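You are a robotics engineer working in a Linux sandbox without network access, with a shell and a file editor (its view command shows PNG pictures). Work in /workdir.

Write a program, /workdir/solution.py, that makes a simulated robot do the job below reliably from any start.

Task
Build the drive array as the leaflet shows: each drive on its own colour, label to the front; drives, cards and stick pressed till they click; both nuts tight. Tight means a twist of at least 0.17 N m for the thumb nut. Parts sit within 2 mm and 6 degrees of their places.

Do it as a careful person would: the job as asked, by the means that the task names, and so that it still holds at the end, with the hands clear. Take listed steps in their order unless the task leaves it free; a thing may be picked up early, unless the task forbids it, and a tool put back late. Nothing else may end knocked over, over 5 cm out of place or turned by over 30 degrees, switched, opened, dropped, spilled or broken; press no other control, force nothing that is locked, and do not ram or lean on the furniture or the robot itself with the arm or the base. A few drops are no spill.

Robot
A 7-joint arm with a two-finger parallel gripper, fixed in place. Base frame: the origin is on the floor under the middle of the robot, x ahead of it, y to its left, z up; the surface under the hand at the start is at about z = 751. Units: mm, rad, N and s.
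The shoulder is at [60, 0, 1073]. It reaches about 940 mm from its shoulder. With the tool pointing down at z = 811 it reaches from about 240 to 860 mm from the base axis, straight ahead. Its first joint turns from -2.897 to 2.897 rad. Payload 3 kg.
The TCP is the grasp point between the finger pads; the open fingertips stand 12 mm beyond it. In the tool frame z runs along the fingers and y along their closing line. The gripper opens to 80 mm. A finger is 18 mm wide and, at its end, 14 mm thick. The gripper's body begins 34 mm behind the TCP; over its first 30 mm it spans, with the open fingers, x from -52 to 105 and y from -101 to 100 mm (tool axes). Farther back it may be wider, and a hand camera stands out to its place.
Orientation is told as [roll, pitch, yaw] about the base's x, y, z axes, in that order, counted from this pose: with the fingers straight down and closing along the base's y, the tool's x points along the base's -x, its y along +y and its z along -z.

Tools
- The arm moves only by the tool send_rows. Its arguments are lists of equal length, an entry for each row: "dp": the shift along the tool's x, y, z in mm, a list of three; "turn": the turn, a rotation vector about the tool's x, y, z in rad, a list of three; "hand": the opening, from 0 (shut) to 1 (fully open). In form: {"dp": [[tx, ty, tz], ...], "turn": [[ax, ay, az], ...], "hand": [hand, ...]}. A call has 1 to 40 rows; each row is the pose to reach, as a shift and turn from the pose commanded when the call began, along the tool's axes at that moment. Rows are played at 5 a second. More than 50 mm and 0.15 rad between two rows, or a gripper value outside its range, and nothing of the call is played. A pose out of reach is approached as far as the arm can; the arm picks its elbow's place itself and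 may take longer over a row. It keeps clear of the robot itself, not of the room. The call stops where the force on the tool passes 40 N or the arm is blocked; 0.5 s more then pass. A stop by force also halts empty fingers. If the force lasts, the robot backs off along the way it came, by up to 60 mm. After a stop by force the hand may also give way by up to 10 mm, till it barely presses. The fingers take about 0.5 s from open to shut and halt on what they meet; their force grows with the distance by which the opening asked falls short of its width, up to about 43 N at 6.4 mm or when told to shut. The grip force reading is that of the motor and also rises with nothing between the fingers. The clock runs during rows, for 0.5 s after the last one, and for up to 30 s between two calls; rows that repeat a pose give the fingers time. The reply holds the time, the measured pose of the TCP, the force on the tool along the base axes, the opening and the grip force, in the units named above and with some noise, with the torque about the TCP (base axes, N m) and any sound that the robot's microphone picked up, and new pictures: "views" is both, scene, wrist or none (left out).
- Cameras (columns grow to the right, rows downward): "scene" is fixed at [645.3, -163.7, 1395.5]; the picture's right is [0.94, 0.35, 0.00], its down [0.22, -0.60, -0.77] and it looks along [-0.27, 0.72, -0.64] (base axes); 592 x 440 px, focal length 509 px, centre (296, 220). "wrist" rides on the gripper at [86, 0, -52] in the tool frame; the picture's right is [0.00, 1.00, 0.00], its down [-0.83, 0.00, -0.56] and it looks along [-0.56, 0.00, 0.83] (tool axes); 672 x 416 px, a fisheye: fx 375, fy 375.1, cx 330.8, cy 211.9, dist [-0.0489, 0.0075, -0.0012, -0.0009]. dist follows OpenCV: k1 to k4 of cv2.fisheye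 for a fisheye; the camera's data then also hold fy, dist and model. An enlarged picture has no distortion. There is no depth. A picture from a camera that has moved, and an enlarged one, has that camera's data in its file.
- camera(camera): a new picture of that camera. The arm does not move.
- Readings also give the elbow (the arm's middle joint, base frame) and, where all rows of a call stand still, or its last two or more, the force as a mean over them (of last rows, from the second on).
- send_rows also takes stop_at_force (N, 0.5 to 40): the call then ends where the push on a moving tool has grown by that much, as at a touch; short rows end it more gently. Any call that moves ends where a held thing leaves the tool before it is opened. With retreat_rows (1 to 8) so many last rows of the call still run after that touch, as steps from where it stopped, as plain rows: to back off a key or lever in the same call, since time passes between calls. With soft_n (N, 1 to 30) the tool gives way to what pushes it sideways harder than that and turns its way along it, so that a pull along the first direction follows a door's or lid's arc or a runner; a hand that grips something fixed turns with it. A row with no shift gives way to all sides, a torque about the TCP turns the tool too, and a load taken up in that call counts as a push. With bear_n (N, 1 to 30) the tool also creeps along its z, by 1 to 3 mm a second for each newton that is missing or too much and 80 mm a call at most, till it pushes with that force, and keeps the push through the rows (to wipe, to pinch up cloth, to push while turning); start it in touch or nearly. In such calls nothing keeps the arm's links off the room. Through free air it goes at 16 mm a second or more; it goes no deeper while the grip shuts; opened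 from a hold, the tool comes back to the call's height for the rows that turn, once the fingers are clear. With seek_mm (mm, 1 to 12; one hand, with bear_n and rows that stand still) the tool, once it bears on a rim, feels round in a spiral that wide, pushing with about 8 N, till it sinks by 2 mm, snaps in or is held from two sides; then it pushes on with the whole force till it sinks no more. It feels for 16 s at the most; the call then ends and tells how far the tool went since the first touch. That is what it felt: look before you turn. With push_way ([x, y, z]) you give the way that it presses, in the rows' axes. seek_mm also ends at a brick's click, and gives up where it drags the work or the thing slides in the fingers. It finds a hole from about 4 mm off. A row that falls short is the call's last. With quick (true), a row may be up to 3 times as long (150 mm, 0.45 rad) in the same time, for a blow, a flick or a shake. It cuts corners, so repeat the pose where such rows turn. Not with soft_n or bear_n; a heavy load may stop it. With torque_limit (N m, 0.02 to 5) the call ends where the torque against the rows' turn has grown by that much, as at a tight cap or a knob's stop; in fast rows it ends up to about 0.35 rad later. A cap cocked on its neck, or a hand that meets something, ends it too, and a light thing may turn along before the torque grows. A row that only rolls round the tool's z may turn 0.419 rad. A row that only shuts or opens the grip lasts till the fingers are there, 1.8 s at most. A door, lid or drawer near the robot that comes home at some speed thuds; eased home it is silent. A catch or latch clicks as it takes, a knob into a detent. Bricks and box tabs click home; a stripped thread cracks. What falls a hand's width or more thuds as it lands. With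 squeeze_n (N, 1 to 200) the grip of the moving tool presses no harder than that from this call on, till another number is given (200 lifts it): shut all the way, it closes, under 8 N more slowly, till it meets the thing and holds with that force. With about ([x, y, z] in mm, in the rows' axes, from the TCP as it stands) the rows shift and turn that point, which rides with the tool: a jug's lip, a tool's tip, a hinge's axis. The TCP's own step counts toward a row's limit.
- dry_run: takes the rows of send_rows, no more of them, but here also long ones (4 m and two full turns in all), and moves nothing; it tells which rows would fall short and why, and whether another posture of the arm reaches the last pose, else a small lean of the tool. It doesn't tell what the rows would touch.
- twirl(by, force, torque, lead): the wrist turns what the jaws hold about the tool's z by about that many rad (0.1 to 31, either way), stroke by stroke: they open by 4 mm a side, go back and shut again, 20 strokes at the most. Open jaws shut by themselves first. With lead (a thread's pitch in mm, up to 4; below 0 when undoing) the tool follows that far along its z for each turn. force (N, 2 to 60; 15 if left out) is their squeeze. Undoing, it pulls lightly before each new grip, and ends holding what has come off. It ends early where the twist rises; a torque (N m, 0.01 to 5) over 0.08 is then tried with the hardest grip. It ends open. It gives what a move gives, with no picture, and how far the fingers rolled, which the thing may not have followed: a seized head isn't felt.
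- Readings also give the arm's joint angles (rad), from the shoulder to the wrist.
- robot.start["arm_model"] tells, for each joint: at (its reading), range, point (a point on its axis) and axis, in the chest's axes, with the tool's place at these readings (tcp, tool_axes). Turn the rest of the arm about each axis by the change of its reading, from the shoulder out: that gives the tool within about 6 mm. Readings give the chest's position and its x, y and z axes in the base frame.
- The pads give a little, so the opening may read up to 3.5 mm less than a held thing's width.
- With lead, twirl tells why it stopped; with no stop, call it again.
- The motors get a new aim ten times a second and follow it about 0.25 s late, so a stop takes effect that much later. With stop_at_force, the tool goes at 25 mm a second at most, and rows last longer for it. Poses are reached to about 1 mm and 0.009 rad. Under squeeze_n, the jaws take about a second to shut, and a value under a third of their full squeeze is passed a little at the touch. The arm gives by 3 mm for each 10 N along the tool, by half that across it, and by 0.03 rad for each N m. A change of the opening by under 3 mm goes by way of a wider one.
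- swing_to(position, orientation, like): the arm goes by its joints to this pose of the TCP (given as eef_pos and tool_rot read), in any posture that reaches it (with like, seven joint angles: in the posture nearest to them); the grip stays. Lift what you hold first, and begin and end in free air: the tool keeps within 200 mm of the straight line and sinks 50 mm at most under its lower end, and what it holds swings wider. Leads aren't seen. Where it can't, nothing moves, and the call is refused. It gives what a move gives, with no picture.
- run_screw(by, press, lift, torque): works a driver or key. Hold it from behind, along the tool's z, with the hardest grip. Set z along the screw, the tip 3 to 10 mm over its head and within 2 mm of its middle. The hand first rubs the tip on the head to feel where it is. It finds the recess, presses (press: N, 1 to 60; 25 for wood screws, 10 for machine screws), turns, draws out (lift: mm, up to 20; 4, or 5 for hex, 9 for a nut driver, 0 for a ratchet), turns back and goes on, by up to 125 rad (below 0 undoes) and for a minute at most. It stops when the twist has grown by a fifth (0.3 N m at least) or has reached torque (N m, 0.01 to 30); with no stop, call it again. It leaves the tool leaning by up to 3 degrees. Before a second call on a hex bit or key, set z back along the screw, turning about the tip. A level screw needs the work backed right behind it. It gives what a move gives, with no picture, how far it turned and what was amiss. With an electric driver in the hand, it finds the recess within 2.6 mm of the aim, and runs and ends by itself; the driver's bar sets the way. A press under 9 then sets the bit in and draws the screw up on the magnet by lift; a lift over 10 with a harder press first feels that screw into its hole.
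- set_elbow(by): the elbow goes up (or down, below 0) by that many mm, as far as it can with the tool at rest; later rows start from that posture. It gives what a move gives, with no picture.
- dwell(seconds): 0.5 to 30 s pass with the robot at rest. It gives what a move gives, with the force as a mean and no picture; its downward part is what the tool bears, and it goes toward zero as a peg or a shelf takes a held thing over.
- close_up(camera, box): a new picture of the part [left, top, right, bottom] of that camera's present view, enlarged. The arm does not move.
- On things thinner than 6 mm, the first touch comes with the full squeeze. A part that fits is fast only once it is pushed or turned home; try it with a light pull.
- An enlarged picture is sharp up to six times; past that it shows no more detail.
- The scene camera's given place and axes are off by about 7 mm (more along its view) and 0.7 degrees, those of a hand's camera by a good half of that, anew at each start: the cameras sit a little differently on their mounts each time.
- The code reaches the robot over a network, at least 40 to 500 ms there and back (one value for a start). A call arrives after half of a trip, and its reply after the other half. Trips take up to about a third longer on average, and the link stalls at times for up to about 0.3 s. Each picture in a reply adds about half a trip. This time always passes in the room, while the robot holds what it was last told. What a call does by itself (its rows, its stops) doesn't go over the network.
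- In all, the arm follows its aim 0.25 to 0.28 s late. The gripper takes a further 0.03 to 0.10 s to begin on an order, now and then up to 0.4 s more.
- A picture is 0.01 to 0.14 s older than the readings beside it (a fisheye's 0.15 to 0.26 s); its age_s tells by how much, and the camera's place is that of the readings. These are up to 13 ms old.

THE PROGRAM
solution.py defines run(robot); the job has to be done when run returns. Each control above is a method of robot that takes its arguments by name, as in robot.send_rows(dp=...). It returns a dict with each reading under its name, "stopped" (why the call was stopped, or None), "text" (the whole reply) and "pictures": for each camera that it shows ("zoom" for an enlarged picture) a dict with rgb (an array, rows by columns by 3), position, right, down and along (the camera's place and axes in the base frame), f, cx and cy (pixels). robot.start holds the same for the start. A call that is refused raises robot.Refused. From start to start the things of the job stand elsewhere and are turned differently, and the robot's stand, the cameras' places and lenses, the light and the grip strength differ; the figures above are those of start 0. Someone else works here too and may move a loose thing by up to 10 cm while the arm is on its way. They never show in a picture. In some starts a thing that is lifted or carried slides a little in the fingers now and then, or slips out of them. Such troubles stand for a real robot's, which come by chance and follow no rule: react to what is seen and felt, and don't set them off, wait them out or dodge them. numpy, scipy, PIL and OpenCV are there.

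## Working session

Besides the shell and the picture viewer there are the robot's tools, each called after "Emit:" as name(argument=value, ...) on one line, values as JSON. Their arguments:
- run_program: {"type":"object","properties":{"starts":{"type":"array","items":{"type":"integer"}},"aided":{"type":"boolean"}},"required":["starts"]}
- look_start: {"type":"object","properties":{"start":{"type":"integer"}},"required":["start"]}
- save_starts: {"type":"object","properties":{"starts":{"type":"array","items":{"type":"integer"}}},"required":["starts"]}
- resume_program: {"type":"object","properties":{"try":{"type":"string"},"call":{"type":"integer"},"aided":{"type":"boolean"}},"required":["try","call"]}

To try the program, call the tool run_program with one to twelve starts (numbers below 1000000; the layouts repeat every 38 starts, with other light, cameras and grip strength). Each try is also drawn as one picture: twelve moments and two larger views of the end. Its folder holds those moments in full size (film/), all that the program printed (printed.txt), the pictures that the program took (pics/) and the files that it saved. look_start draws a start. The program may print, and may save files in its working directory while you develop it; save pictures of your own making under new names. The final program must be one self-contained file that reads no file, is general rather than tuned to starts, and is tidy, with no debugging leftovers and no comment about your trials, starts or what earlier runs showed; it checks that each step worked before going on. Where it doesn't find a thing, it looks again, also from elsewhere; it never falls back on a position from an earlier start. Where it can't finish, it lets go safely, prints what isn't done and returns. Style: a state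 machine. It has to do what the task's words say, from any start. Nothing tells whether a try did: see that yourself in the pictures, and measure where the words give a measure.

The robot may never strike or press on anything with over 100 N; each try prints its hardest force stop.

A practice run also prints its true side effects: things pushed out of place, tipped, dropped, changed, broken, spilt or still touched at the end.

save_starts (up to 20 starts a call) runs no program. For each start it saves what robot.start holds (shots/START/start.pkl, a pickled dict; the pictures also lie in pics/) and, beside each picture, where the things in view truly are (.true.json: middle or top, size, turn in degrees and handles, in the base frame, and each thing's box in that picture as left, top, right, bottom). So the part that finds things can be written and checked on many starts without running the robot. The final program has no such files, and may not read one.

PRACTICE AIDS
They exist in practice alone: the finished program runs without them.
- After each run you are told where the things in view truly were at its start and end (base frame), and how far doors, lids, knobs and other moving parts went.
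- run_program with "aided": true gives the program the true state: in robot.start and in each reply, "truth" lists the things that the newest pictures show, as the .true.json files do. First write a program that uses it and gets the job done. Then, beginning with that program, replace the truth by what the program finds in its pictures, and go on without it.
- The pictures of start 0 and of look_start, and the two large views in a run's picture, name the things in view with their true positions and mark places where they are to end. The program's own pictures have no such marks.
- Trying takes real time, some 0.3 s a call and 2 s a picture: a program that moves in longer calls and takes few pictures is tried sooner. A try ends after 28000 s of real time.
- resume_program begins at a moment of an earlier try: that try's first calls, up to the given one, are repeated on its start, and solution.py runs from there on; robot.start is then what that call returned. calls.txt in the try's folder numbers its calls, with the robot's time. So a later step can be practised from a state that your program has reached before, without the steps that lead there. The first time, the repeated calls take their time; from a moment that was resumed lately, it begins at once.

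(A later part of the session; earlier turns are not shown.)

```bash
cd /workdir && cat src/35_finder.py src/30_vision.py
```

```text
# ----------------------------------------------------------------------------- finding things

PALETTE = {
    'mat': (172, 160, 132), 'board': (50, 86, 60), 'purple': (112, 80, 135), 'teal': (55, 100, 98),
    'crimson': (105, 45, 40), 'white': (215, 207, 183), 'orange': (260, 152, 80), 'black': (72, 71, 69),
    'steel': (150, 146, 139), 'brass': (215, 168, 76), 'red': (205, 75, 66), 'yellow': (235, 195, 62),
    'green': (82, 158, 90), 'blue': (76, 112, 192),
}


def shade(rgb):
    """Two measures of hue and one of brightness, all of which the light merely shifts."""
    r, g, b = np.moveaxis(np.log(np.float32(rgb) + 12), -1, 0)
    return np.stack([r - g, b - g, (r + g + b) / 3], -1)


def likeness(shades, colour):
    """From 0 to 1; a colour may show paler or deeper, and darker or lighter, than it is."""
    aim = shade(PALETTE[colour])
    depth = np.linalg.norm(aim[:2])
    way = aim[:2] / (depth + 1e-3)
    d = shades - aim
    along, across = d[..., :2] @ way, d[..., :2] @ [way[1], -way[0]]
    slack = 0.05 + 0.3 * depth * (colour != 'mat'), 0.05 + 0.12 * depth
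    return np.float32(np.exp(-0.5 * ((along / slack[0]) ** 2 + (across / slack[1]) ** 2 + (d[..., 2] / 0.45) ** 2)))


def balance(picture, points):
    """Sets the picture's colour cast from points that mostly lie on the bare mat."""
    pixels = picture.project(points)
    pixels = pixels[picture.inside(pixels) & picture.unhidden(points)]
    if len(pixels) > 12:
        picture.cast = np.median(shade(sample(picture.rgb, pixels)), axis=0) - shade(PALETTE['mat'])


BINS = 8


def edge_layers(tone):
    """For each of BINS directions, how clearly an edge runs along it."""
    tone = cv2.GaussianBlur(tone, (0, 0), 0.6)
    gx, gy = (cv2.Sobel(tone, cv2.CV_32F, *d) / 4 for d in ((1, 0), (0, 1)))
    xx, yy, xy = (cv2.blur(v.sum(-1), (3, 3)) for v in (gx * gx, gy * gy, gx * gy))
    size, angles = np.sqrt(xx + yy), np.float32(np.arange(BINS) * 2 * np.pi / BINS)[:, None, None]
    return np.maximum((yy - xx) * np.cos(angles) - 2 * xy * np.sin(angles), 0) / ((size + 0.6) * (size + 0.05))


def layer_of(slants):
    return np.rint(slants / np.pi * BINS).astype(int) % BINS


# lines: middles and spans of level edge pieces; patches: (colour, points, weight); period: of its turn
Template = namedtuple('Template', 'lines patches period')


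class Overview:
    """Pictures laid onto level planes above a patch of the table, to find things by template."""

    def __init__(self, pictures, place, size, step):
        self.pictures, self.place, self.step = pictures, place, step
        x, y = np.meshgrid(*[np.arange(-s / 2, s / 2, step) for s in size])
        self.grid = np.stack([x, y, 0 * x], -1)
        self.maps = {}

    def views(self, z):
        points = apply(self.place, self.grid + UP * z)
        for picture in self.pictures:
            pixels = np.float32(picture.project(points))
            yield picture, pixels, picture.inside(pixels) & (sample(picture.past_robot, pixels) > 0)

    def edge_maps(self, z):
        """For each direction, how clearly the pictures agree on an edge along it."""
        if z not in self.maps:
            total, count = 0, 0.5
            for picture, pixels, seen in self.views(z):
                total, count = total + seen * edge_layers(sample(picture.tone, pixels)), count + seen
            self.maps[z] = np.float32(total / count)
        return self.maps[z]

    def colour_map(self, z, colour):
        if (z, colour) not in self.maps:
            total, count = 0, 0.5
            for picture, pixels, seen in self.views(z):
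                total = total + seen * likeness(shade(sample(picture.rgb, pixels)) - picture.cast, colour)
                count = count + seen
            self.maps[z, colour] = np.float32(total / count)
        return self.maps[z, colour]

    def summed(self, layers, points, yaw):
        """For each place, the mean of the layers at the points turned by yaw."""
        h, w = self.grid.shape[:2]
        total = np.zeros((h, w), np.float32)
        for layer, (x, y) in zip(layers, np.rint(apply(flat(yaw=yaw), points)[:, :2] / self.step).astype(int)):
            if abs(x) < w and abs(y) < h:
                total[max(0, -y):h - max(0, y), max(0, -x):w - max(0, x)] += \
                    layer[max(0, y):h - max(0, -y), max(0, x):w - max(0, -x)]
        return total / len(points)

    def find(self, template, count=1, apart=20.0, allowed=True):
        """The best matches as (score, pose), the best first."""
        points, spans = template.lines
        heights = [4 * int(round(z / 4)) for z in points[:, 2]]
        slants = np.arctan2(spans[:, 1], spans[:, 0])
        radius = np.linalg.norm(points[:, :2], axis=1).max()
        best = turn = np.zeros(self.grid.shape[:2], np.float32)
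        for yaw in spaced(0, template.period, 1.6 * self.step / radius)[:-1]:
            lines = self.summed([self.edge_maps(z)[k] for z, k in zip(heights, layer_of(slants + yaw))], points, yaw)
            colours = sum(weight * self.summed([self.colour_map(p[0, 2], colour)] * len(p), p, yaw)
                          for colour, p, weight in template.patches)
            score = lines * (0.1 + np.maximum(colours, 0))
            best, turn = np.maximum(best, score), np.where(score > best, np.float32(yaw), turn)
        best, found = best * allowed, []
        for _ in range(count):
            k = np.unravel_index(best.argmax(), best.shape)
            found.append((float(best[k]), self.place @ flat(*self.grid[k][:2], 0, turn[k])))
            best[np.linalg.norm(self.grid - self.grid[k], axis=-1) < apart] = 0
        return found


def ring(figure, step):
    return cut(figure, np.roll(figure, -1, 0), step)[:2]


def spread(pieces, count):
    """So many of the edge pieces, evenly spread along their length."""
    length = np.cumsum(np.linalg.norm(pieces[1], axis=1))
    pick = np.searchsorted(length, (np.arange(count) + 0.5) / count * length[-1])
    return pieces[0][pick], pieces[1][pick]


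def lattice(xs, ys, z):
    return np.array([(x, y, z) for x in xs for y in ys], float)


def chassis_template():
    patches = [('board', lattice(range(-110, 111, 44), (-55, 55), BOARD), 0.6)]
    patches += [(colour, lattice((-18, 0, 18), (y - 3.5, y + 3.5), 20), 0.15) for colour, y in BAYS.items()]
    return Template(ring(rounded(248, 130, BOARD), 20), patches, 2 * np.pi)


def mat_template():
    inner, outer = (ring(rounded(*MAT + 2 * d, 0), 70)[0] for d in (-25, 25))
    return Template(ring(rounded(*MAT, 0), 50), [('mat', inner, 1.0), ('mat', outer, -0.6)], np.pi)


def part_template(model, colours, rest=np.eye(4), period=2 * np.pi):
    """What a part shows from above as it rests; colours: one for each of its solids, or None."""
    points, spans = model.seen_edges(apply(inverse(rest), UP * 500))
    points, spans = apply(rest, points), spans @ rest[:3, :3].T
    level = np.abs(spans[:, 2]) < 0.3 * np.linalg.norm(spans, axis=1)
    patches = []
    for solid, colour in zip(model.solids, colours):
        if colour:
            corners = apply(rest, solid.vertices())
            low, high = corners.min(0), corners.max(0)
            z = 4 * int((high[2] - min(4.0, (high[2] - low[2]) / 2)) / 4 + 0.5)
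            (x, y), size = (low + high)[:2] / 2, (high - low)[:2]
            for extent, weight in ((np.maximum(size - 4, 0.5), 1.0), (size + 12, -0.6)):
                figure = rounded(*extent, z, x, y, extent.min() / (2 if size.max() < 1.1 * size.min() < 30 else 8))
                patches.append((colour, spread(ring(figure, 1), 10)[0], weight / sum(map(bool, colours))))
    return Template(spread((points[level], spans[level]), 40), patches, period)


def cube(reach):
    """The whole-numbered points that lie that far from the origin along each axis, or nearer."""
    return np.array(list(itertools.product(range(-reach, reach + 1), repeat=3)))


class Hunt:
    """Finds a part that may lie in any way, from coarse to fine; WAYS: directions all round, 15 degrees apart."""
    WAYS = unit(np.tan(np.pi / 12 * cube(3)[np.abs(cube(3)).max(1) == 3]))

    def __init__(self, pictures, part, table):
        model = part.model
        self.pictures, self.model, self.table = pictures, model, table
        self.lines = np.array([spread(model.seen_edges(model.middle + 300 * way), 32) for way in self.WAYS])
        solid = model.solids[part.colours.index(part.colour)]
        self.inside = solid.middle + 0.6 * solid.half * cube(1)[::2]
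        self.likeness = [likeness(shade(p.rgb) - p.cast, part.colour) for p in pictures]

    def scores(self, poses, offsets, step):
        """How well edges and colour match, to about that step, for each pose shifted by each offset."""
        middles = placed(poses, self.model.middle[None])[:, 0]
        spot, sums = middles.mean(0), np.zeros((2, len(poses), len(offsets)), np.float32)
        for picture, like in zip(self.pictures, self.likeness):
            shrink = 2 / step * np.linalg.norm(picture.eye - spot) / picture.f[0]
            tone, like = (cv2.resize(v, None, fx=shrink, fy=shrink, interpolation=cv2.INTER_AREA)
                          for v in (picture.tone, like))
            layers = np.pad(np.concatenate([edge_layers(tone), [like]]), [(0, 0), (40, 40), (40, 40)])
            size, row = np.array(layers.shape[:0:-1]), [1, layers.shape[2]]
            shifts = np.int32(np.rint((picture.project(spot + offsets) - picture.project(spot)) * shrink) @ row)
            sights = np.einsum('nij,ni->nj', poses[:, :3, :3], picture.eye - middles)
            points, spans = np.moveaxis(self.lines[(sights @ self.WAYS.T).argmax(1)], 1, 0)
            start, end, inside = (picture.project(placed(poses, v)) for v in (points, points + spans, self.inside))
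            slants = np.arctan2(*np.moveaxis(end - start, -1, 0)[::-1])
            for total, pixels, layer in zip(sums, (start, inside), (layer_of(slants), BINS)):
                cells = np.int32(np.clip(np.int32((pixels + 0.5) * shrink + 40), 20, size - 21) @ row + layer * size.prod())
                for column in cells.T:
                    total += layers.take(column[:, None] + shifts, mode='clip') / len(cells.T)
        sunk = placed(poses, self.model.corners)[..., 2].min(1)[:, None] + offsets[:, 2] < self.table - 1.5 * step
        return sums[0] * (0.3 * len(self.pictures) + sums[1]) * ~sunk

    def distinct(self, poses, count, step):
        """The first poses in which the part takes up different room."""
        extents = (placed(poses, self.model.corners) @ unit(cube(1)).T).max(1)
        kept = []
        for k, extent in enumerate(extents):
            if len(kept) < count and (np.abs(extents[kept] - extent).max(1) > step).all():
                kept.append(k)
        return poses[kept]

    def find(self, spot, count):
        """The likeliest poses with the part's middle near the spot."""
        back, angle = frame(-self.model.middle), np.pi / 12
        tilts = [rot(unit(np.cross(way, UP) + [1e-9, 0, 0]) * np.arccos(way[2])) for way in self.WAYS]
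        poses = np.array([frame(spot, rot(UP * k * angle) @ R) for k in range(24) for R in tilts]) @ back
        step, reach = max(self.model.radius * angle / 2, 4.0), 4
        while True:
            scores = self.scores(poses, step * cube(reach), step)
            poses[:, :3, 3] += step * cube(reach)[scores.argmax(1)]
            poses = self.distinct(poses[np.argsort(-scores.max(1))[:1500]], 40, step)
            if step < 1.3:
                return poses[:count]
            step, angle, reach = step / 2, angle / 2, 2
            turns = np.array([inverse(back) @ frame(R=rot(angle * v)) @ back for v in cube(1)])
            poses = np.vstack(poses[:, None] @ turns)

# ----------------------------------------------------------------------------- pictures and fitting

CAMERA_PLACE = np.array([86.39, 0.0, -52.1])
CAMERA_AXES = np.array([[0, 1, 0], [-0.8269, 0, -0.5624], [-0.5624, 0, 0.8269]])


class Picture:
    """A picture with its camera, which sits on `carrier`; screens: (solids, pose) of the robot."""

    def __init__(self, data, carrier, mount, screens):
        self.rgb = np.asarray(data['rgb'])
        self.size = np.array(self.rgb.shape[1::-1])
        self.f = np.array([data['f'], data.get('fy', data['f'])])
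        self.centre = np.array([data['cx'], data['cy']]) - 0.5
        self.dist = data.get('dist') if data.get('model') == 'fisheye' else None
        self.given = np.array(data['position'], float), np.array([data[k] for k in ('right', 'down', 'along')], float)
        self.carrier, self.screens = carrier, screens
        self.cast = np.zeros(3, np.float32)
        self.correct(mount)

    def tone(self):
        return cv2.GaussianBlur(np.sqrt(np.float32(self.rgb) + 4), (0, 0), 0.8)

    def correct(self, mount):
        """mount: how the camera truly sits, as shift (mm) and turn (mrad) in the carrier's axes."""
        R = self.carrier[:3, :3]
        self.eye = self.given[0] + R @ mount[:3]
        self.axes = self.given[1] @ rot(R @ mount[3:] / 1000).T

    def project(self, points):
        return self.pixels((points - self.eye) @ self.axes.T)

    def pixels(self, v):
        if self.dist is None:
            return v[..., :2] / np.maximum(v[..., 2:], 1e-3) * self.f + self.centre
        r = np.linalg.norm(v[..., :2], axis=-1, keepdims=True) + 1e-9
        a = np.minimum(np.arctan2(r, v[..., 2:]), 1.4)
        return v[..., :2] / r * a * np.polyval([*self.dist[::-1], 1], a * a) * self.f + self.centre

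    def inside(self, pixels, border=2):
        return ((pixels > border) & (pixels < self.size - 1 - border)).all(-1)

    def unhidden(self, points, others=()):
        """Which points are hidden neither by the robot nor by the (model, pose) pairs."""
        return ~hidden_by(self.screens + [(m.solids, T) for m, T in others], self.eye, points)

    def shows(self, points, others=()):
        return self.inside(self.project(points)) & self.unhidden(points, others)

    def past_robot(self):
        """For each pixel, 1 where the robot does not cover it."""
        free = np.ones(self.rgb.shape[:2], np.uint8)
        for solids, pose in self.screens:
            for solid in solids:
                v = (apply(pose, solid.middle + (solid.vertices() - solid.middle) * 1.25) - self.eye) @ self.axes.T
                if v[:, 2].min() > 5:
                    cv2.fillConvexPoly(free, cv2.convexHull(np.int32(np.clip(self.pixels(v), -3000, 3000))), 0)
        return free


def finger_solids(opening, sides=(-1, 1)):
    """From the pad up: width, inner and outer face, and the span along the tool's z."""
    steps = [(18.4, 0, 13.8, -6, 12), (19, 3, 17, -10, -6), (20, 6, 19.8, -15, -10),
             (20.5, 8, 23, -21, -15), (21, 9, 25.5, -34, -21)]
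    return [Solid(width, outer - inner, z0, z1, 0, side * (opening + inner + outer) / 2)
            for side in sides for width, inner, outer, z0, z1 in steps]


def sample(image, pixels):
    grid = np.float32(pixels).reshape(len(pixels), -1, 2)
    values = cv2.remap(image, grid[..., 0], grid[..., 1], cv2.INTER_LINEAR, borderMode=cv2.BORDER_REPLICATE)
    return values.reshape(pixels.shape[:-1] + image.shape[2:])


class Edges:
    """A model's edge pieces in one picture, with the strength of the colour step across each."""
    STEP = 0.5

    def __init__(self, picture, model, pose, reach, others=(), floor=-1.0):
        points, spans = model.seen_edges(apply(inverse(pose), picture.eye))
        world = apply(pose, points)
        pixel = picture.project(world)
        along = picture.project(apply(pose, points + spans / 2)) - picture.project(apply(pose, points - spans / 2))
        length = np.linalg.norm(along, axis=1)
        keep = picture.inside(pixel, 5) & picture.unhidden(world, others) & (points[:, 2] > floor) & (length > 1)
        self.picture, self.points, self.pixel = picture, points[keep], pixel[keep]
        self.normal = unit(along[keep])[:, ::-1] * [1, -1]
        self.scale = picture.f[0] / np.linalg.norm(world[keep] - picture.eye, axis=1)
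        self.weight = np.minimum(length[keep] / self.scale / model.step, 1.0)
        if not keep.any():
            self.offsets, self.strength = np.zeros(3), np.zeros((0, 3))
            return
        n = int(np.clip(reach * self.scale.mean(), 3, 90) / self.STEP)
        self.offsets = np.arange(-n, n + 1) * self.STEP
        across = np.arange(-n - 2, n + 3) * self.STEP
        grid = (self.pixel[:, None, None] + self.normal[:, None, None] * across[None, :, None, None]
                + along[keep][:, None, None] * np.linspace(-0.4, 0.4, 7)[None, None, :, None])
        profile = sample(picture.tone, grid).mean(2)
        self.strength = np.linalg.norm(profile[:, 4:] - profile[:, :-4], axis=-1)

    def shift(self, pose):
        """How far, in pixels, each piece lies from where it was sampled."""
        return ((self.picture.project(apply(pose, self.points)) - self.pixel) * self.normal).sum(1)

    def merit(self, blur):
        """Strength from 0 to 1, only where it peaks, spread over blur pixels."""
        s = np.float32(self.strength)
        crisp = np.maximum(s - cv2.blur(s, (25, 1), borderType=cv2.BORDER_REPLICATE) * 0.8, 0)
        width = 2 * int(blur / self.STEP / 2) + 1
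        spread = cv2.dilate(crisp / (crisp + 0.35), np.ones((1, width), np.uint8))
        return cv2.GaussianBlur(spread, (0, 0), sigmaX=0.5 + width / 4, sigmaY=0.01)

    def match(self, window):
        """Picks the likeliest step within about window mm of each piece."""
        s = self.strength
        peak = np.zeros(s.shape, bool)
        peak[:, 1:-1] = (s[:, 1:-1] > s[:, :-2]) & (s[:, 1:-1] >= s[:, 2:])
        near = np.exp(-0.5 * (self.offsets / np.maximum(window * self.scale, 1.2)[:, None]) ** 2)
        value = peak * s / (s + 0.5) * near
        row, k = np.arange(len(s)), np.clip(value.argmax(1), 1, s.shape[1] - 2)
        a, b, c = s[row, k - 1], s[row, k], s[row, k + 1]
        self.found = self.offsets[k] + self.STEP * np.clip(0.5 * (a - c) / np.minimum(a - 2 * b + c, -1e-6), -1, 1)
        self.trust = (value[row, k] > 0.02) * np.clip((b - 0.08) / 0.5, 0, 1)

    def misfit(self, pose):
        return (self.shift(pose) - self.found) / self.scale


Fit = namedtuple('Fit', 'pose quality edges spread')


def twisted(pose, basis, x, pivot):
    """The pose moved by x along basis (rows: shift and turn about the pivot, in the model's axes)."""
    twist = x @ basis
    R = rot(twist[3:])
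    return pose @ frame(twist[:3] + pivot - R @ pivot, R)


def slopes(edges, pose, basis, pivot):
    return np.stack([edges.shift(twisted(pose, basis, x, pivot)) - edges.shift(pose)
                     for x in np.eye(len(basis)) * 0.01], 1) * 100


def search(sets, pose, basis, pivot, limits):
    """The best of a grid of moves along the first rows of basis."""
    step = max(0.35, np.prod(2 * np.array(limits)) ** (1 / len(limits)) / 9000 ** (1 / len(limits)))
    grid = np.array(list(itertools.product(*[spaced(-v, v, step) for v in limits])))
    basis = basis[:len(limits)]
    score = -0.03 * ((grid / limits) ** 2).sum(1) * sum(e.weight.sum() for e in sets) / 3
    for e in sets:
        merit = e.merit(step * e.scale.mean())
        k = np.rint((grid @ slopes(e, pose, basis, pivot).T - e.offsets[0]) / e.STEP).astype(int)
        score += merit[np.arange(len(merit)), np.clip(k, 0, merit.shape[1] - 1)] @ e.weight
    return twisted(pose, basis, grid[score.argmax()], pivot), step


def fit(pictures, model, pose, basis, limits, doubt, pivot=None, others=(), floor=-1.0):
    """Fits a model to pictures, starting from pose.

    basis: the ways it may move, each scaled to move its edges by about 1 mm.  The first
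    len(limits) ways are searched that far; doubt tells how far each way is expected to be off.
    """
    pivot = model.middle if pivot is None else pivot

    def gather(at, reach):
        sets = [Edges(p, model, at, reach, others, floor) for p in pictures]
        return [e for e in sets if len(e.points)]

    while len(limits):
        sets = gather(pose, 1.2 * np.linalg.norm(limits) + 1)
        if not sets:
            break
        pose, step = search(sets, pose, basis, pivot, limits)
        limits = [min(v, 2.5 * step) for v in limits] if step > 0.6 else ()
    start, x = pose, np.zeros(len(basis))
    for window in (0.7, 0.5, 0.35, 0.3):
        sets = gather(pose, 3 * window)
        if not sets:
            return Fit(pose, 0.0, [], np.full(len(basis), 99.0))
        for e in sets:
            e.match(window)
        J = np.vstack([slopes(e, pose, basis, pivot) / e.scale[:, None] for e in sets])
        r = np.concatenate([e.misfit(pose) for e in sets])
        tolerance = np.concatenate([np.maximum(0.6 * window, 0.6 / e.scale) for e in sets])
        w = np.concatenate([e.weight * e.trust for e in sets])
        prior, dx = np.diag(1 / np.square(doubt)), np.zeros(len(basis))
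        for _ in range(4):
            agree = 1 / (1 + ((r + J @ dx) / tolerance) ** 2) ** 2
            H = J.T * (w * agree / 0.3 ** 2) @ J + prior
            dx = -np.linalg.solve(H, J.T @ (w * agree / 0.3 ** 2 * r) + prior @ x)
        x += dx
        pose = twisted(start, basis, x, pivot)
    good = np.abs(r + J @ dx) < 2 * tolerance
    quality = w[good].sum() / max(sum(e.weight.sum() for e in sets), 4.0)
    return Fit(pose, quality, sets, np.sqrt(np.diag(np.linalg.inv(H))))


def refit(pictures, found, model, basis, pivot=None, others=()):
    """The fit, bettered by searching all six ways of the basis, three at a time."""
    for order in ([3, 4, 5, 0, 1, 2], [0, 1, 2, 3, 4, 5], [2, 4, 5, 0, 1, 3]):
        tried = fit(pictures, model, found.pose, basis[order], [2] * 3, [1.5] * 6, pivot, others)
        found = max(found, tried, key=lambda f: f.quality)
    return found


def free_basis(model, R=np.eye(3)):
    """Shift along x and y, turn about z; then shift along z, turn about x and about y; R: the model's turn."""
    return np.kron(np.diag([1, 1 / model.radius]), R)[[0, 1, 5, 2, 3, 4]]


def evidence(found, chance=0.55):
    """By how many edge pieces those that were seen exceed the share that chance may give."""
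    return (found.quality - chance) * sum(e.weight.sum() for e in found.edges)


def calibrate(sights, start, fits, doubt):
    """How a camera sits (see Picture.correct) and where the models are, as far as each is in doubt.

    sights: (picture, model) pairs, with all models at the pose `start`; fits: of those models to those pictures.
    """
    basis, doubt = free_basis(MODELS['chassis']), np.array(doubt)
    sets = [e for f in fits for e in f.edges]

    def posed(x):
        for picture, _ in sights:
            picture.correct(x[:6])
        return twisted(start, basis, x[6:], np.zeros(3))

    def misfit(x):
        pose = posed(x)
        return np.concatenate([e.misfit(pose) * np.sqrt(e.weight * e.trust) for e in sets] + [0.2 * x / doubt])

    x = np.zeros(12)
    for window, loss, scale in ((0.6, 'soft_l1', 0.5), (0.4, 'cauchy', 0.2), (0.3, 'cauchy', 0.15)):
        x = least_squares(misfit, x, loss=loss, f_scale=scale, x_scale=doubt).x
        pose = posed(x)
        sets = [e for e in (Edges(*sight, pose, 3 * window) for sight in sights) if len(e.points)]
        for e in sets:
            e.match(window)
    return x[:6], pose, np.median(np.abs(np.concatenate([e.misfit(pose)[e.trust > 0.5] for e in sets])))
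```

```bash
cd /workdir && cat src/40_arm.py src/50_room.py; cat sn.py t41.py t28.py
```

```text
# ----------------------------------------------------------------------------- the arm

Posture = namedtuple('Posture', 'joints slack balls')


class Chain:
    """The arm's joints, with the elbow at its top."""
    UPPER, FORE, KNEE, WRIST, HAND = 316.0, 384.0, 82.5, 88.0, 207.0
    RADII = np.array([46, 46, 52, 46, 58, 58, 45, 62, 62])
    BOUNDS = np.array([[-2.8, 2.8], [-1.6, 1.6], [0.78, 3.0], [-1.3, 1.3], [0.12, 3.0], [-3.55, 1.98]])

    def __init__(self, start):
        self.shoulder = np.add(start['chest position'], start['arm_model']['point'][0])

    def solve(self, tools):
        """For tool poses: joints 1, 2 and 4 to 7, how far they are from their bounds, balls on the arm."""
        z, tcp = tools[..., :3, 2], tools[..., :3, 3]
        hub = tcp - self.HAND * z - self.shoulder
        axis = unit(np.cross(UP, hub))
        a, b = np.hypot(self.UPPER, self.KNEE), np.hypot(self.FORE, self.KNEE)
        bend_a, bend_b = np.arctan2(self.KNEE, self.UPPER), np.arctan2(self.KNEE, self.FORE)
        for _ in range(10):
            wrist = hub - self.WRIST * unit(np.cross(z, axis))
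            out, d = unit(wrist * [1, 1, 0]), np.linalg.norm(wrist, axis=-1)
            q2 = (np.arccos(wrist[..., 2] / d) - bend_a
                  - np.arccos(np.clip((a * a + d * d - b * b) / (2 * a * d), -1, 1)))
            q4 = np.pi + bend_a + bend_b - np.arccos(np.clip((a * a + b * b - d * d) / (2 * a * b), -1, 1))
            fore = out * np.sin(q2 + q4)[..., None] + UP * np.cos(q2 + q4)[..., None]
            axis = unit(axis + 2 * unit(np.cross(fore, z)))

        def turn(u, v, about):
            return np.arctan2((np.cross(u, v) * about).sum(-1), (u * v).sum(-1))

        joints = np.stack([np.arctan2(out[..., 1], out[..., 0]), q2, q4, turn(np.cross(UP, out), axis, fore),
                           turn(fore, z, axis), wrapped(turn(axis, tools[..., :3, 1], z) + 0.785) - 0.785], -1)
        slack = np.minimum(joints - self.BOUNDS[:, 0], self.BOUNDS[:, 1] - joints).min(-1)
        wrist = wrist + self.shoulder
        balls = [tcp - k * z for k in (120, 160, 207, 235)]
        balls += [wrist - back * fore + side * axis for back, side in ((0, 0), (0, 75), (100, 85), (200, 30), (280, 0))]
        return Posture(joints, slack, np.stack(balls, -2))

    def tool(self, joints):
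        q1, q2, q4, q5, q6, q7 = joints
        upper = rot(UP * q1) @ rot([0, q2, 0])
        fore = upper @ rot([0, q4, 0])
        hand = fore @ rot(UP * q5) @ rot([0, q6, 0])
        tcp = upper @ [self.KNEE, 0, self.UPPER] + fore @ [-self.KNEE, 0, self.FORE] + hand @ [-self.WRIST, 0, self.HAND]
        return frame(self.shoulder + tcp, hand @ rot(UP * q7))

    def sweep(self, start, goal):
        """Tool poses on the way from one set of joints to another."""
        count = int(np.abs(goal - start).max() / 0.04) + 2
        return [self.tool(q) for q in np.linspace(start, goal, count)]


def between(A, B, share):
    turn = rot(share * rotvec(A[:3, :3].T @ B[:3, :3]))
    return frame(A[:3, 3] + share * (B[:3, 3] - A[:3, 3]), A[:3, :3] @ turn)


def line(A, B, step):
    count = int(np.ceil(max(distance(A, B) / step, angle_between(A, B) / 0.1, 1e-6)))
    return [between(A, B, (k + 1) / count) for k in range(count)]


class Trouble(Exception):
    """A step has not worked; args: why, and the state from which to try again."""


class Arm:
    """Keeps the commanded and the measured pose; a move tells whether it ran to its end."""
    SHUT = 0.3

    def __init__(self, robot):
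        self.robot, self.chain = robot, Chain(robot.start)
        self.bias, self.grip = np.zeros(3), 80.0
        self.holding = self.clicked = False
        self.note(robot.start)
        self.home = self.read

    def note(self, reply, aim=None):
        """Takes in the readings; after a stop the commanded pose is the measured one."""
        self.read = frame(reply['eef_pos'], Rotation.from_euler('xyz', reply['tool_rot']).as_matrix() @ TOOL_DOWN)
        self.opening, self.joints = reply['opening'], reply['joint angles']
        self.force = np.array(reply.get('mean force', reply['contact_force']), float)
        self.clicked |= any(sound in str(reply.get('heard')) for sound in ('snap', 'click'))
        self.stopped = reply['stopped'] or next((k for k in reply if k.startswith('out of reach')), None)
        self.aim = self.read if self.stopped or aim is None else aim
        self.settled = False
        if self.holding and (self.opening < self.SHUT or 'left the tool' in str(self.stopped)):
            self.holding = False
            raise Trouble('it has left the fingers', 'lost')
        return not self.stopped

    @property
    def pose(self):
        """The tool's pose as the hand camera's data have it."""
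        return shifted(self.read, self.bias)

    def rows(self, poses, **options):
        """Plays one row for each pose."""
        for first in range(0, len(poses), 40):
            aims = poses[first:first + 40]
            steps = [inverse(self.aim) @ T for T in aims]
            reply = self.robot.send_rows(dp=[T[:3, 3].tolist() for T in steps],
                                         turn=[rotvec(T[:3, :3]).tolist() for T in steps],
                                         hand=[self.grip / 80] * len(steps), **options)
            if not self.note(reply, aims[-1]):
                return False
        return True

    def rest(self, rows=2, **options):
        self.settled = self.rows([self.aim] * rows, **options)
        return self.settled

    def swing(self, goal):
        """Goes by the joints, and so keeps the elbow at its top."""
        like = np.insert(self.chain.solve(goal).joints, 2, 0.0)
        angles = Rotation.from_matrix(goal[:3, :3] @ TOOL_DOWN).as_euler('xyz')
        try:
            reply = self.robot.swing_to(position=goal[:3, 3].tolist(), orientation=angles.tolist(), like=like.tolist())
        except self.robot.Refused:
            joints = self.chain.solve(self.aim).joints, self.chain.solve(goal).joints
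            return self.rows(self.chain.sweep(*joints)[1:-1] + [goal])
        return self.note(reply, goal)

    def feel(self, goal, force, step=5):
        """Moves slowly to the goal, till it pushes with that force; a load that it sheds does not count."""
        start, way = self.aim, unit((goal - self.aim)[:3, 3])
        if self.rows(line(start, goal, step), stop_at_force=min(force + max(self.force @ way - 2, 0), 40)):
            return True
        if 'on the row' in self.stopped:
            self.aim = shifted(start, way * (way @ (self.read - start)[:3, 3]))
        return False

    def trimmed(self, target, point):
        """The aim that brings the tool to the target, most exactly at a point in its own axes.

        The arm takes its aim in steps of 1 mm and half a degree, so the trims are such steps too.
        """
        pose, notch = self.pose, np.radians(0.5)
        turn = rot(np.round(rotvec(target[:3, :3] @ pose[:3, :3].T) / notch * 0.85) * notch)
        miss = apply(target, point) - pose[:3, 3] - turn @ pose[:3, :3] @ point
        return frame(self.aim[:3, 3] + np.round(miss * [0.85, 0.85, 1]), turn @ self.aim[:3, :3])

    def lower(self, target, point, heights, force=5, way=UP):
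        """Comes down to these heights over the target and trims on the way, since joints at rest stick."""
        return all(self.feel(self.trimmed(shifted(target, h * way), point), force) for h in heights)

    def seek(self, force, width):
        """Feels round on a rim till what the hand holds or bears on sinks."""
        self.rows([self.aim] * 3, bear_n=force, seek_mm=width, push_way=(self.aim[:3, :3].T @ -UP).tolist())
        self.aim = self.read

        self.grip, self.holding = float(np.clip(opening, 0, 80)), False
        return self.rest(3)

    def weigh(self):
        self.rest(8)
        return -self.force[2]

    def twirl(self, by, torque):
        """Screws on what is between the fingers; tells why it stopped, if it did."""
        self.note(self.robot.twirl(by=by, force=45, torque=torque, lead=np.sign(by) * NUT_PITCH))
        self.grip = min(self.opening, 80.0)
        return self.stopped or ''


class Eyes:
    """The two cameras; mounts: how each of them truly sits (see Picture.correct)."""

    def __init__(self, arm):
        self.arm, self.robot = arm, arm.robot
        self.first = self.robot.start['pictures']
        self.mounts = {'wrist': np.zeros(6), 'scene': np.zeros(6)}
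        self.casts = {'wrist': np.zeros(3, np.float32), 'scene': np.zeros(3, np.float32)}

    def wrap(self, camera, data, tool):
        fingers = finger_solids(self.arm.opening)
        if camera == 'wrist':
            carrier, screens = tool, [(fingers + [Solid(44, 204, -100, -34)], tool)]
        else:
            shoulder, (joints, _, balls) = self.arm.chain.shoulder, self.arm.chain.solve(tool)
            elbow = shoulder + rot(UP * joints[0]) @ rot([0, joints[1], 0]) @ [Chain.KNEE, 0, Chain.UPPER]
            links = [(a, b, 60) for a, b in ((shoulder - UP * 330, shoulder), (shoulder, elbow), (elbow, balls[-1]))]
            spots = [(p, r) for a, b, r in links for p in np.linspace(a, b, 4)] + list(zip(balls, Chain.RADII))
            cubes = [Solid(1.7 * r, 1.7 * r, z - r, z + r, x, y) for (x, y, z), r in spots]
            carrier, screens = np.eye(4), [(fingers + BODY, tool), (cubes, np.eye(4))]
        picture = Picture(data, carrier, self.mounts[camera], screens)
        picture.cast = self.casts[camera]
        return picture

    def lens(self, camera, tool):
        """The camera as it would stand with the tool there; its picture is of no use."""
        data = dict(self.first[camera])
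        if camera == 'wrist':
            data.update(zip(('right', 'down', 'along'), CAMERA_AXES @ tool[:3, :3].T), position=apply(tool, CAMERA_PLACE))
        return self.wrap(camera, data, tool)

    def picture(self, camera, points=None):
        """A new picture, enlarged round the points if some are given."""
        arm = self.arm
        if not arm.settled:
            arm.rest()
        if points is None:
            data = self.robot.camera(camera=camera)['pictures'][camera]
        else:
            lens = self.lens(camera, arm.pose)
            pixels = np.clip(lens.project(points), 0, lens.size)
            shape = np.ones(2) if camera == 'wrist' else lens.size / lens.size[0]
            half = shape * np.clip((np.ptp(pixels, axis=0) / shape).max() / 2, 50, 200)
            middle = np.clip((pixels.min(0) + pixels.max(0)) / 2, half, lens.size - half)
            box = [int(v) for v in np.r_[middle - half, middle + half]]
            data = self.robot.close_up(camera=camera, box=box)['pictures']['zoom']
        tool = arm.pose
        if camera == 'wrist':
            tool = shifted(arm.read, data['position'] - apply(arm.read, CAMERA_PLACE))
            arm.bias += 0.3 * (tool - arm.pose)[:3, 3]
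        return self.wrap(camera, data, tool)

# ----------------------------------------------------------------------------- room for the hand

def skin(solids, step):
    """Points on the outer faces of some blocks."""
    faces = []
    for solid in solids:
        grid = np.array(list(itertools.product(*[spaced(-h, h, step) for h in solid.half])))
        faces.append(grid[(np.abs(grid) > solid.half - 1e-6).any(1)] + solid.middle)
    points = np.vstack(faces)
    probes = points[:, None] + 0.5 * np.vstack([np.eye(3), -np.eye(3)])
    return points[(np.min([solid.gap(probes) for solid in solids], axis=0) > 0.1).any(1)]


BODY = [Solid(39, 202, -46, -34), Solid(48, 204, -64, -46), Solid(56, 206, -80, -64), Solid(64, 208, -126, -80),
        Solid(25, 32, -81, -45, -40), Solid(31, 27, -79, -45, 91), Solid(50, 14, -98, -68, 56),
        Solid(70, 68, -152, -113, 0, -58)]
BODY_SKIN, FINGER_SKIN = skin(BODY, 6), skin(finger_solids(0, [1]), 3)
BODY_CORNERS = np.vstack([s.vertices() for s in BODY])


def hand_corners(opening=80.0):
    return np.vstack([BODY_CORNERS, Solid(18.6, opening + 28, -6, 12).vertices()])


HAND_CORNERS = hand_corners()


class Relief:
    """For each height, how far a spot on the table is from the nearest thing that stands higher."""
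    CELL, SIZE = 0.5, MAT + 200

    def __init__(self, mat, obstacles):
        self.back = inverse(mat @ flat(*-self.SIZE / 2))
        shapes = [apply(self.back @ pose, solid.vertices()) for model, pose in obstacles for solid in model.solids]
        tops = np.array([2 * np.ceil(shape[:, 2].max() / 2 - 0.1) for shape in shapes])
        self.tops = np.unique(tops)
        free = np.ones(np.int32(self.SIZE[::-1] / self.CELL), np.uint8)
        self.layers = np.full((len(self.tops) + 1, *free.shape), 255, np.uint8)
        for level in reversed(range(len(self.tops))):
            for k in np.flatnonzero(tops == self.tops[level]):
                cv2.fillConvexPoly(free, cv2.convexHull(np.int32(shapes[k][:, :2] / self.CELL * 8)), 0, shift=3)
            self.layers[level] = cv2.convertScaleAbs(cv2.distanceTransform(free, cv2.DIST_L2, 5), alpha=4 * self.CELL)

    def gaps(self, tools, points):
        """For each tool pose, the gaps beside points that are given in its axes."""
        p = placed(np.float32(self.back @ tools), np.float32(points))
        column, row = (np.clip(np.int32(p[..., k] / self.CELL + 0.5), 0, self.layers.shape[2 - k] - 1) for k in (0, 1))
        return self.layers[np.searchsorted(self.tops, p[..., 2] - 1.5), row, column] / np.float32(4) * (p[..., 2] > 0.3)

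    def finger_gap(self, tools, openings):
        sides = [tools @ frame(R=np.diag([1, side, 1])) for side in (1, -1)]
        for side in sides:
            side[..., :3, 3] += side[..., :3, 1] * np.reshape(openings, (-1, 1)) / 2
        return np.min([self.gaps(side, FINGER_SKIN).min(-1) for side in sides], axis=0)

    def body_gap(self, tools, balls):
        above = placed(self.back @ tools, BODY_CORNERS)[..., 2].min(-1)
        gap = np.minimum(self.gaps(tools, BODY_SKIN).min(-1), above + 1)
        for sink, girth in ((1.0, 0.6), (0.8, 0.85), (0.5, 1.0)):
            beside = self.gaps(np.eye(4), balls - sink * Chain.RADII[:, None] * UP) - girth * Chain.RADII
            gap = np.minimum(gap, np.where(beside < 0, 0, 60).min(-1))
        return gap


class Room:
    """The mat (x to the wall at its left end, y to the robot), and the ways above it."""
    ABOVE_ALL = POST_TOP + 27

    def __init__(self, chain, mat):
        self.chain, self.mat = chain, mat
        self.leaflet, self.wall = mat @ flat(20, -MAT[1] / 2 - 25), MAT[0] / 2 + 22

    @property
    def table(self):
        return self.mat[2, 3]

    def wall_gap(self, points):
        """Distance from the wall beside the mat and from the leaflet that leans behind it."""
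        p = apply(inverse(self.leaflet), points)
        beyond = np.maximum(p @ LEAFLET_UP - LEAFLET[1], p[..., 0] - LEAFLET[0] / 2) - 8
        leaflet = np.maximum(p @ np.cross(LEAFLET_UP, (1, 0, 0)) - 3, beyond)
        return np.minimum(self.wall - apply(inverse(self.mat), points)[..., 0], leaflet)

    def allow_for(self, model, pose):
        """The wall cannot be nearer than a thing that leans on it."""
        reach = apply(inverse(self.mat) @ pose, model.corners)[:, 0].max()
        self.wall = np.clip(reach - 1, self.wall, MAT[0] / 2 + 25)

    def off_wall(self, model, pose):
        """The shift that takes a thing clear of the wall."""
        return -self.mat[:3, 0] * max(0.0, 4 - self.wall_gap(apply(pose, model.corners)).min())

    def margin(self, tools, outline=HAND_CORNERS):
        """The arm's posture for tool poses, and its distance from wall and leaflet."""
        posture = self.chain.solve(tools)
        gap = np.minimum((self.wall_gap(posture.balls) - self.chain.RADII).min(-1),
                         self.wall_gap(placed(tools, outline)).min(-1))
        return posture, gap

    def too_low(self, tools, outline):
        return self.table + self.ABOVE_ALL - placed(tools, outline)[..., 2].min(-1)

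    def aloft(self, tool, outline=HAND_CORNERS):
        """The pose raised till the hand and its load are above everything on the table."""
        return raised(tool, max(0.0, self.too_low(tool, outline)))

    def legs(self, start, goal, outline, depth=3):
        """Stops on the way between two poses aloft, so that no swing sinks; and all poses passed."""
        passed = self.chain.sweep(*(self.chain.solve(T).joints for T in (start, goal)))
        dips = self.too_low(np.array(passed), outline)
        if dips.max() < 8 or depth == 0:
            return [goal], passed
        stop = raised(passed[dips.argmax()], dips.max() + 10)
        first, second = self.legs(start, stop, outline, depth - 1), self.legs(stop, goal, outline, depth - 1)
        return first[0] + second[0], first[1] + second[1]

    def route(self, start, goal, outline):
        """Stops between two poses aloft, by a detour where the wall asks for it."""
        middle = self.chain.solve(frame(self.mat[:3, 3] + UP * 330, TOOL_DOWN)).joints
        ways = [[start, goal]]
        for share in (0.4, 1.0):
            a, b = (self.aloft(self.chain.tool(np.r_[(q + share * (middle - q))[:5], q[5]]), outline)
                    for q in self.chain.solve(np.array([start, goal])).joints)
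            ways += [[start, a, goal], [start, b, goal], [start, a, b, goal]]
        best, best_gap = None, -np.inf
        for way in ways:
            stops, passed = (sum(lists, []) for lists in zip(*[self.legs(a, b, outline) for a, b in zip(way, way[1:])]))
            gaps = self.margin(np.array(passed), outline)[1]
            gap = min(gaps.min() - min(gaps[0], gaps[-1], 30) + 1, 0)
            if gap > best_gap:
                best, best_gap = stops, gap
            if gap == 0:
                break
        return best

    def viewpoints(self, target, distances, spare=30):
        """Free tool poses above everything from which the hand camera looks at the target."""
        out = unit((target - self.chain.shoulder) * [1, 1, 0])
        turns = [rot(np.cross(out, UP) * lean) @ rot(UP * yaw) @ rot([0, pitch, 0]) @ TOOL_DOWN
                 for lean in (0, 0.3) for pitch in (0, 0.3, 0.6) for yaw in np.arange(24) * np.pi / 12]
        tools = np.array([[frame(target - R @ (CAMERA_PLACE + d * CAMERA_AXES[2]), R) for d in distances] for R in turns])
        posture, gap = self.margin(tools)
        free = (posture.slack > 0.05) & (gap > spare) & (self.too_low(tools, HAND_CORNERS) < 0)
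        nearest = free & (free.cumsum(1) == 1)
        return tools[nearest], posture.joints[nearest]
from showfit import *
import glob,re
np.set_printoptions(precision=2,suppress=True,linewidth=200)
def unpacked(v):
    p=Picture.__new__(Picture); vars(p).update(v); p.rgb=cv2.imdecode(v['jpg'],1); return p
def snaps(run): return sorted(int(re.findall(r'snap(\d+)',f)[0]) for f in glob.glob('runs/%s/snap*.pkl'%run))[1:]
def snap(run,n=None):
    z=pickle.load(open('runs/%s/snap0.pkl'%run,'rb')); d=pickle.load(open('runs/%s/snap%d.pkl'%(run,n or snaps(run)[0]),'rb'))
    d['pics']=[unpacked(v) for v in z['pics']]; d['start']=z['start']
    d['scenepic']=Picture(z['start']['pictures']['scene'],np.eye(4),d['eyes']['mounts']['scene'],[])
    return d
def sheet(ims,w=3):
    while len(ims)%w: ims.append(ims[0]*0)
    Image.fromarray(np.vstack([np.hstack(ims[i:i+w]) for i in range(0,len(ims),w)])).save('tmp/v.png')
class FakeRobot:
    def __init__(s,start): s.start=start
def job_at(run,n):
    d=snap(run,n); job=Job(FakeRobot(d['start'])); vars(job.arm).update(d['arm']); vars(job).update(d['job']); sc=job.scene; vars(sc).update(d['scene']); vars(sc.eyes).update(d['eyes'])
    sc.room=Room(job.arm.chain,d['mat']); sc.room.leaflet=d['leaflet']; sc.pictures=d['pics']; order=[]
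    for v in d['parts']:
        p=next(p for p in sc.parts if p.name==v['name']); vars(p).update({k:x for k,x in v.items() if k not in('entry','click','seats','weight','early')}); order.append(p)
    if d['part'] is not None: job.part=order[d['part']]
    return job
def brief(T): return '%s r%s'%(T[:3,3].round(1),np.degrees(rotvec(T[:3,:3])).round(1))
from sn import *
import sys,core
_fit=core.fit; FL=[]
def spy(*a,**k):
    f=_fit(*a,**k); FL.append(f); return f
core.fit=spy
run='035_start53'
job=job_at(run,76); sc=job.scene; part=job.part
for n in (3,4):
    name,pics,p0,p1=load(run,n); held=inverse(pics[0].carrier)@p0
    FL.clear(); r=sc.fit_held(part,held,pics,[0,.14,-.14,.28,-.28])
    for f in sorted(FL,key=lambda f:-f.quality)[:4]: print(n,'%.2f'%f.quality,brief(inverse(p0)@f.pose))
    best=max((_fit(pics,part.model,p0@frame((0,0,25),rot([0,a,0]))@frame((dx,0,-25+dz)),free_basis(part.model)[[0,3,5,1,2,4]],[2,2,2],[2]*6) for a in np.radians([0,-5,-10,-15]) for dx in(-2,0,2) for dz in(-2,0,2)),key=lambda f:f.quality)
    print('free',best.quality,brief(inverse(p0)@best.pose),apply(inverse(p0)@best.pose,(0,0,25.5)))
sheet([overlay(p,part.model,[best.pose],660) for p in pics],2)
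from t12 import *
np.set_printoptions(precision=1,suppress=True)
rng=np.random.default_rng(int(sys.argv[1])); kinds=sys.argv[2].split(',')
def side(T): k=np.abs(T[2,:3]).argmax(); return ('XYU' if T[2,k]>0 else 'xyz')[k]
for kind in kinds:
    t0=time.time(); g=grips_all_round(kind); print(kind,len(g),'%.1fs'%(time.time()-t0))
    for sd in KINDS[kind].sides+('z' if kind in('comb','battery') else ''):
      for rep in range(3):
        s=int(rng.integers(38)); C,parts,room=setup(s); P=[p for p in parts if p.kind==kind]
        if not P: continue
        p=P[0]
        for q in parts:
            if q.step<p.step: q.pose=seats_of(C,parts,q)[0]; q.done=True
        rel=Relief(room.mat,obstacles(C,parts,p))
        while True:
            T=flat(*(p.pose[:2,3]+rng.normal(0,60,2)),752,rng.uniform(0,6.3))@lying(p.model,sd); m=apply(inverse(room.mat),apply(T,p.model.corners))
            if rel.gaps(raised(T,1),skin(p.model.solids,5)).min()>3 and (np.abs(m[:,:2])<MAT/2).all(): break
        p.pose=T; out=[]
        for k in range(5):
            t0=time.time(); r=Planner(room,obstacles(C,parts,p),p).plan(p.pose,seats_of(C,parts,p))
            if np.isinf(r.cost): out.append('NONE'); break
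            a,b=r.start@r.grip.hold,r.end@r.grip.hold
            out.append('%s>%s %.1f(g%.1f) w%d %d/%d %.0fs'%(side(p.pose),'SEAT' if r.seated else side(r.end),r.cost,r.grip.cost,r.grip.width,np.degrees(np.arccos(-a[2,2]))*np.sign(a[2,0]),np.degrees(np.arccos(-b[2,2]))*np.sign(b[2,0]),time.time()-t0))
            if r.seated or upright(r.end): break
            p.pose=r.end; p.parked+=1
        print('  ',s,'r%d'%np.linalg.norm(T[:2,3]-[60,0]),' | '.join(out),flush=True)
```

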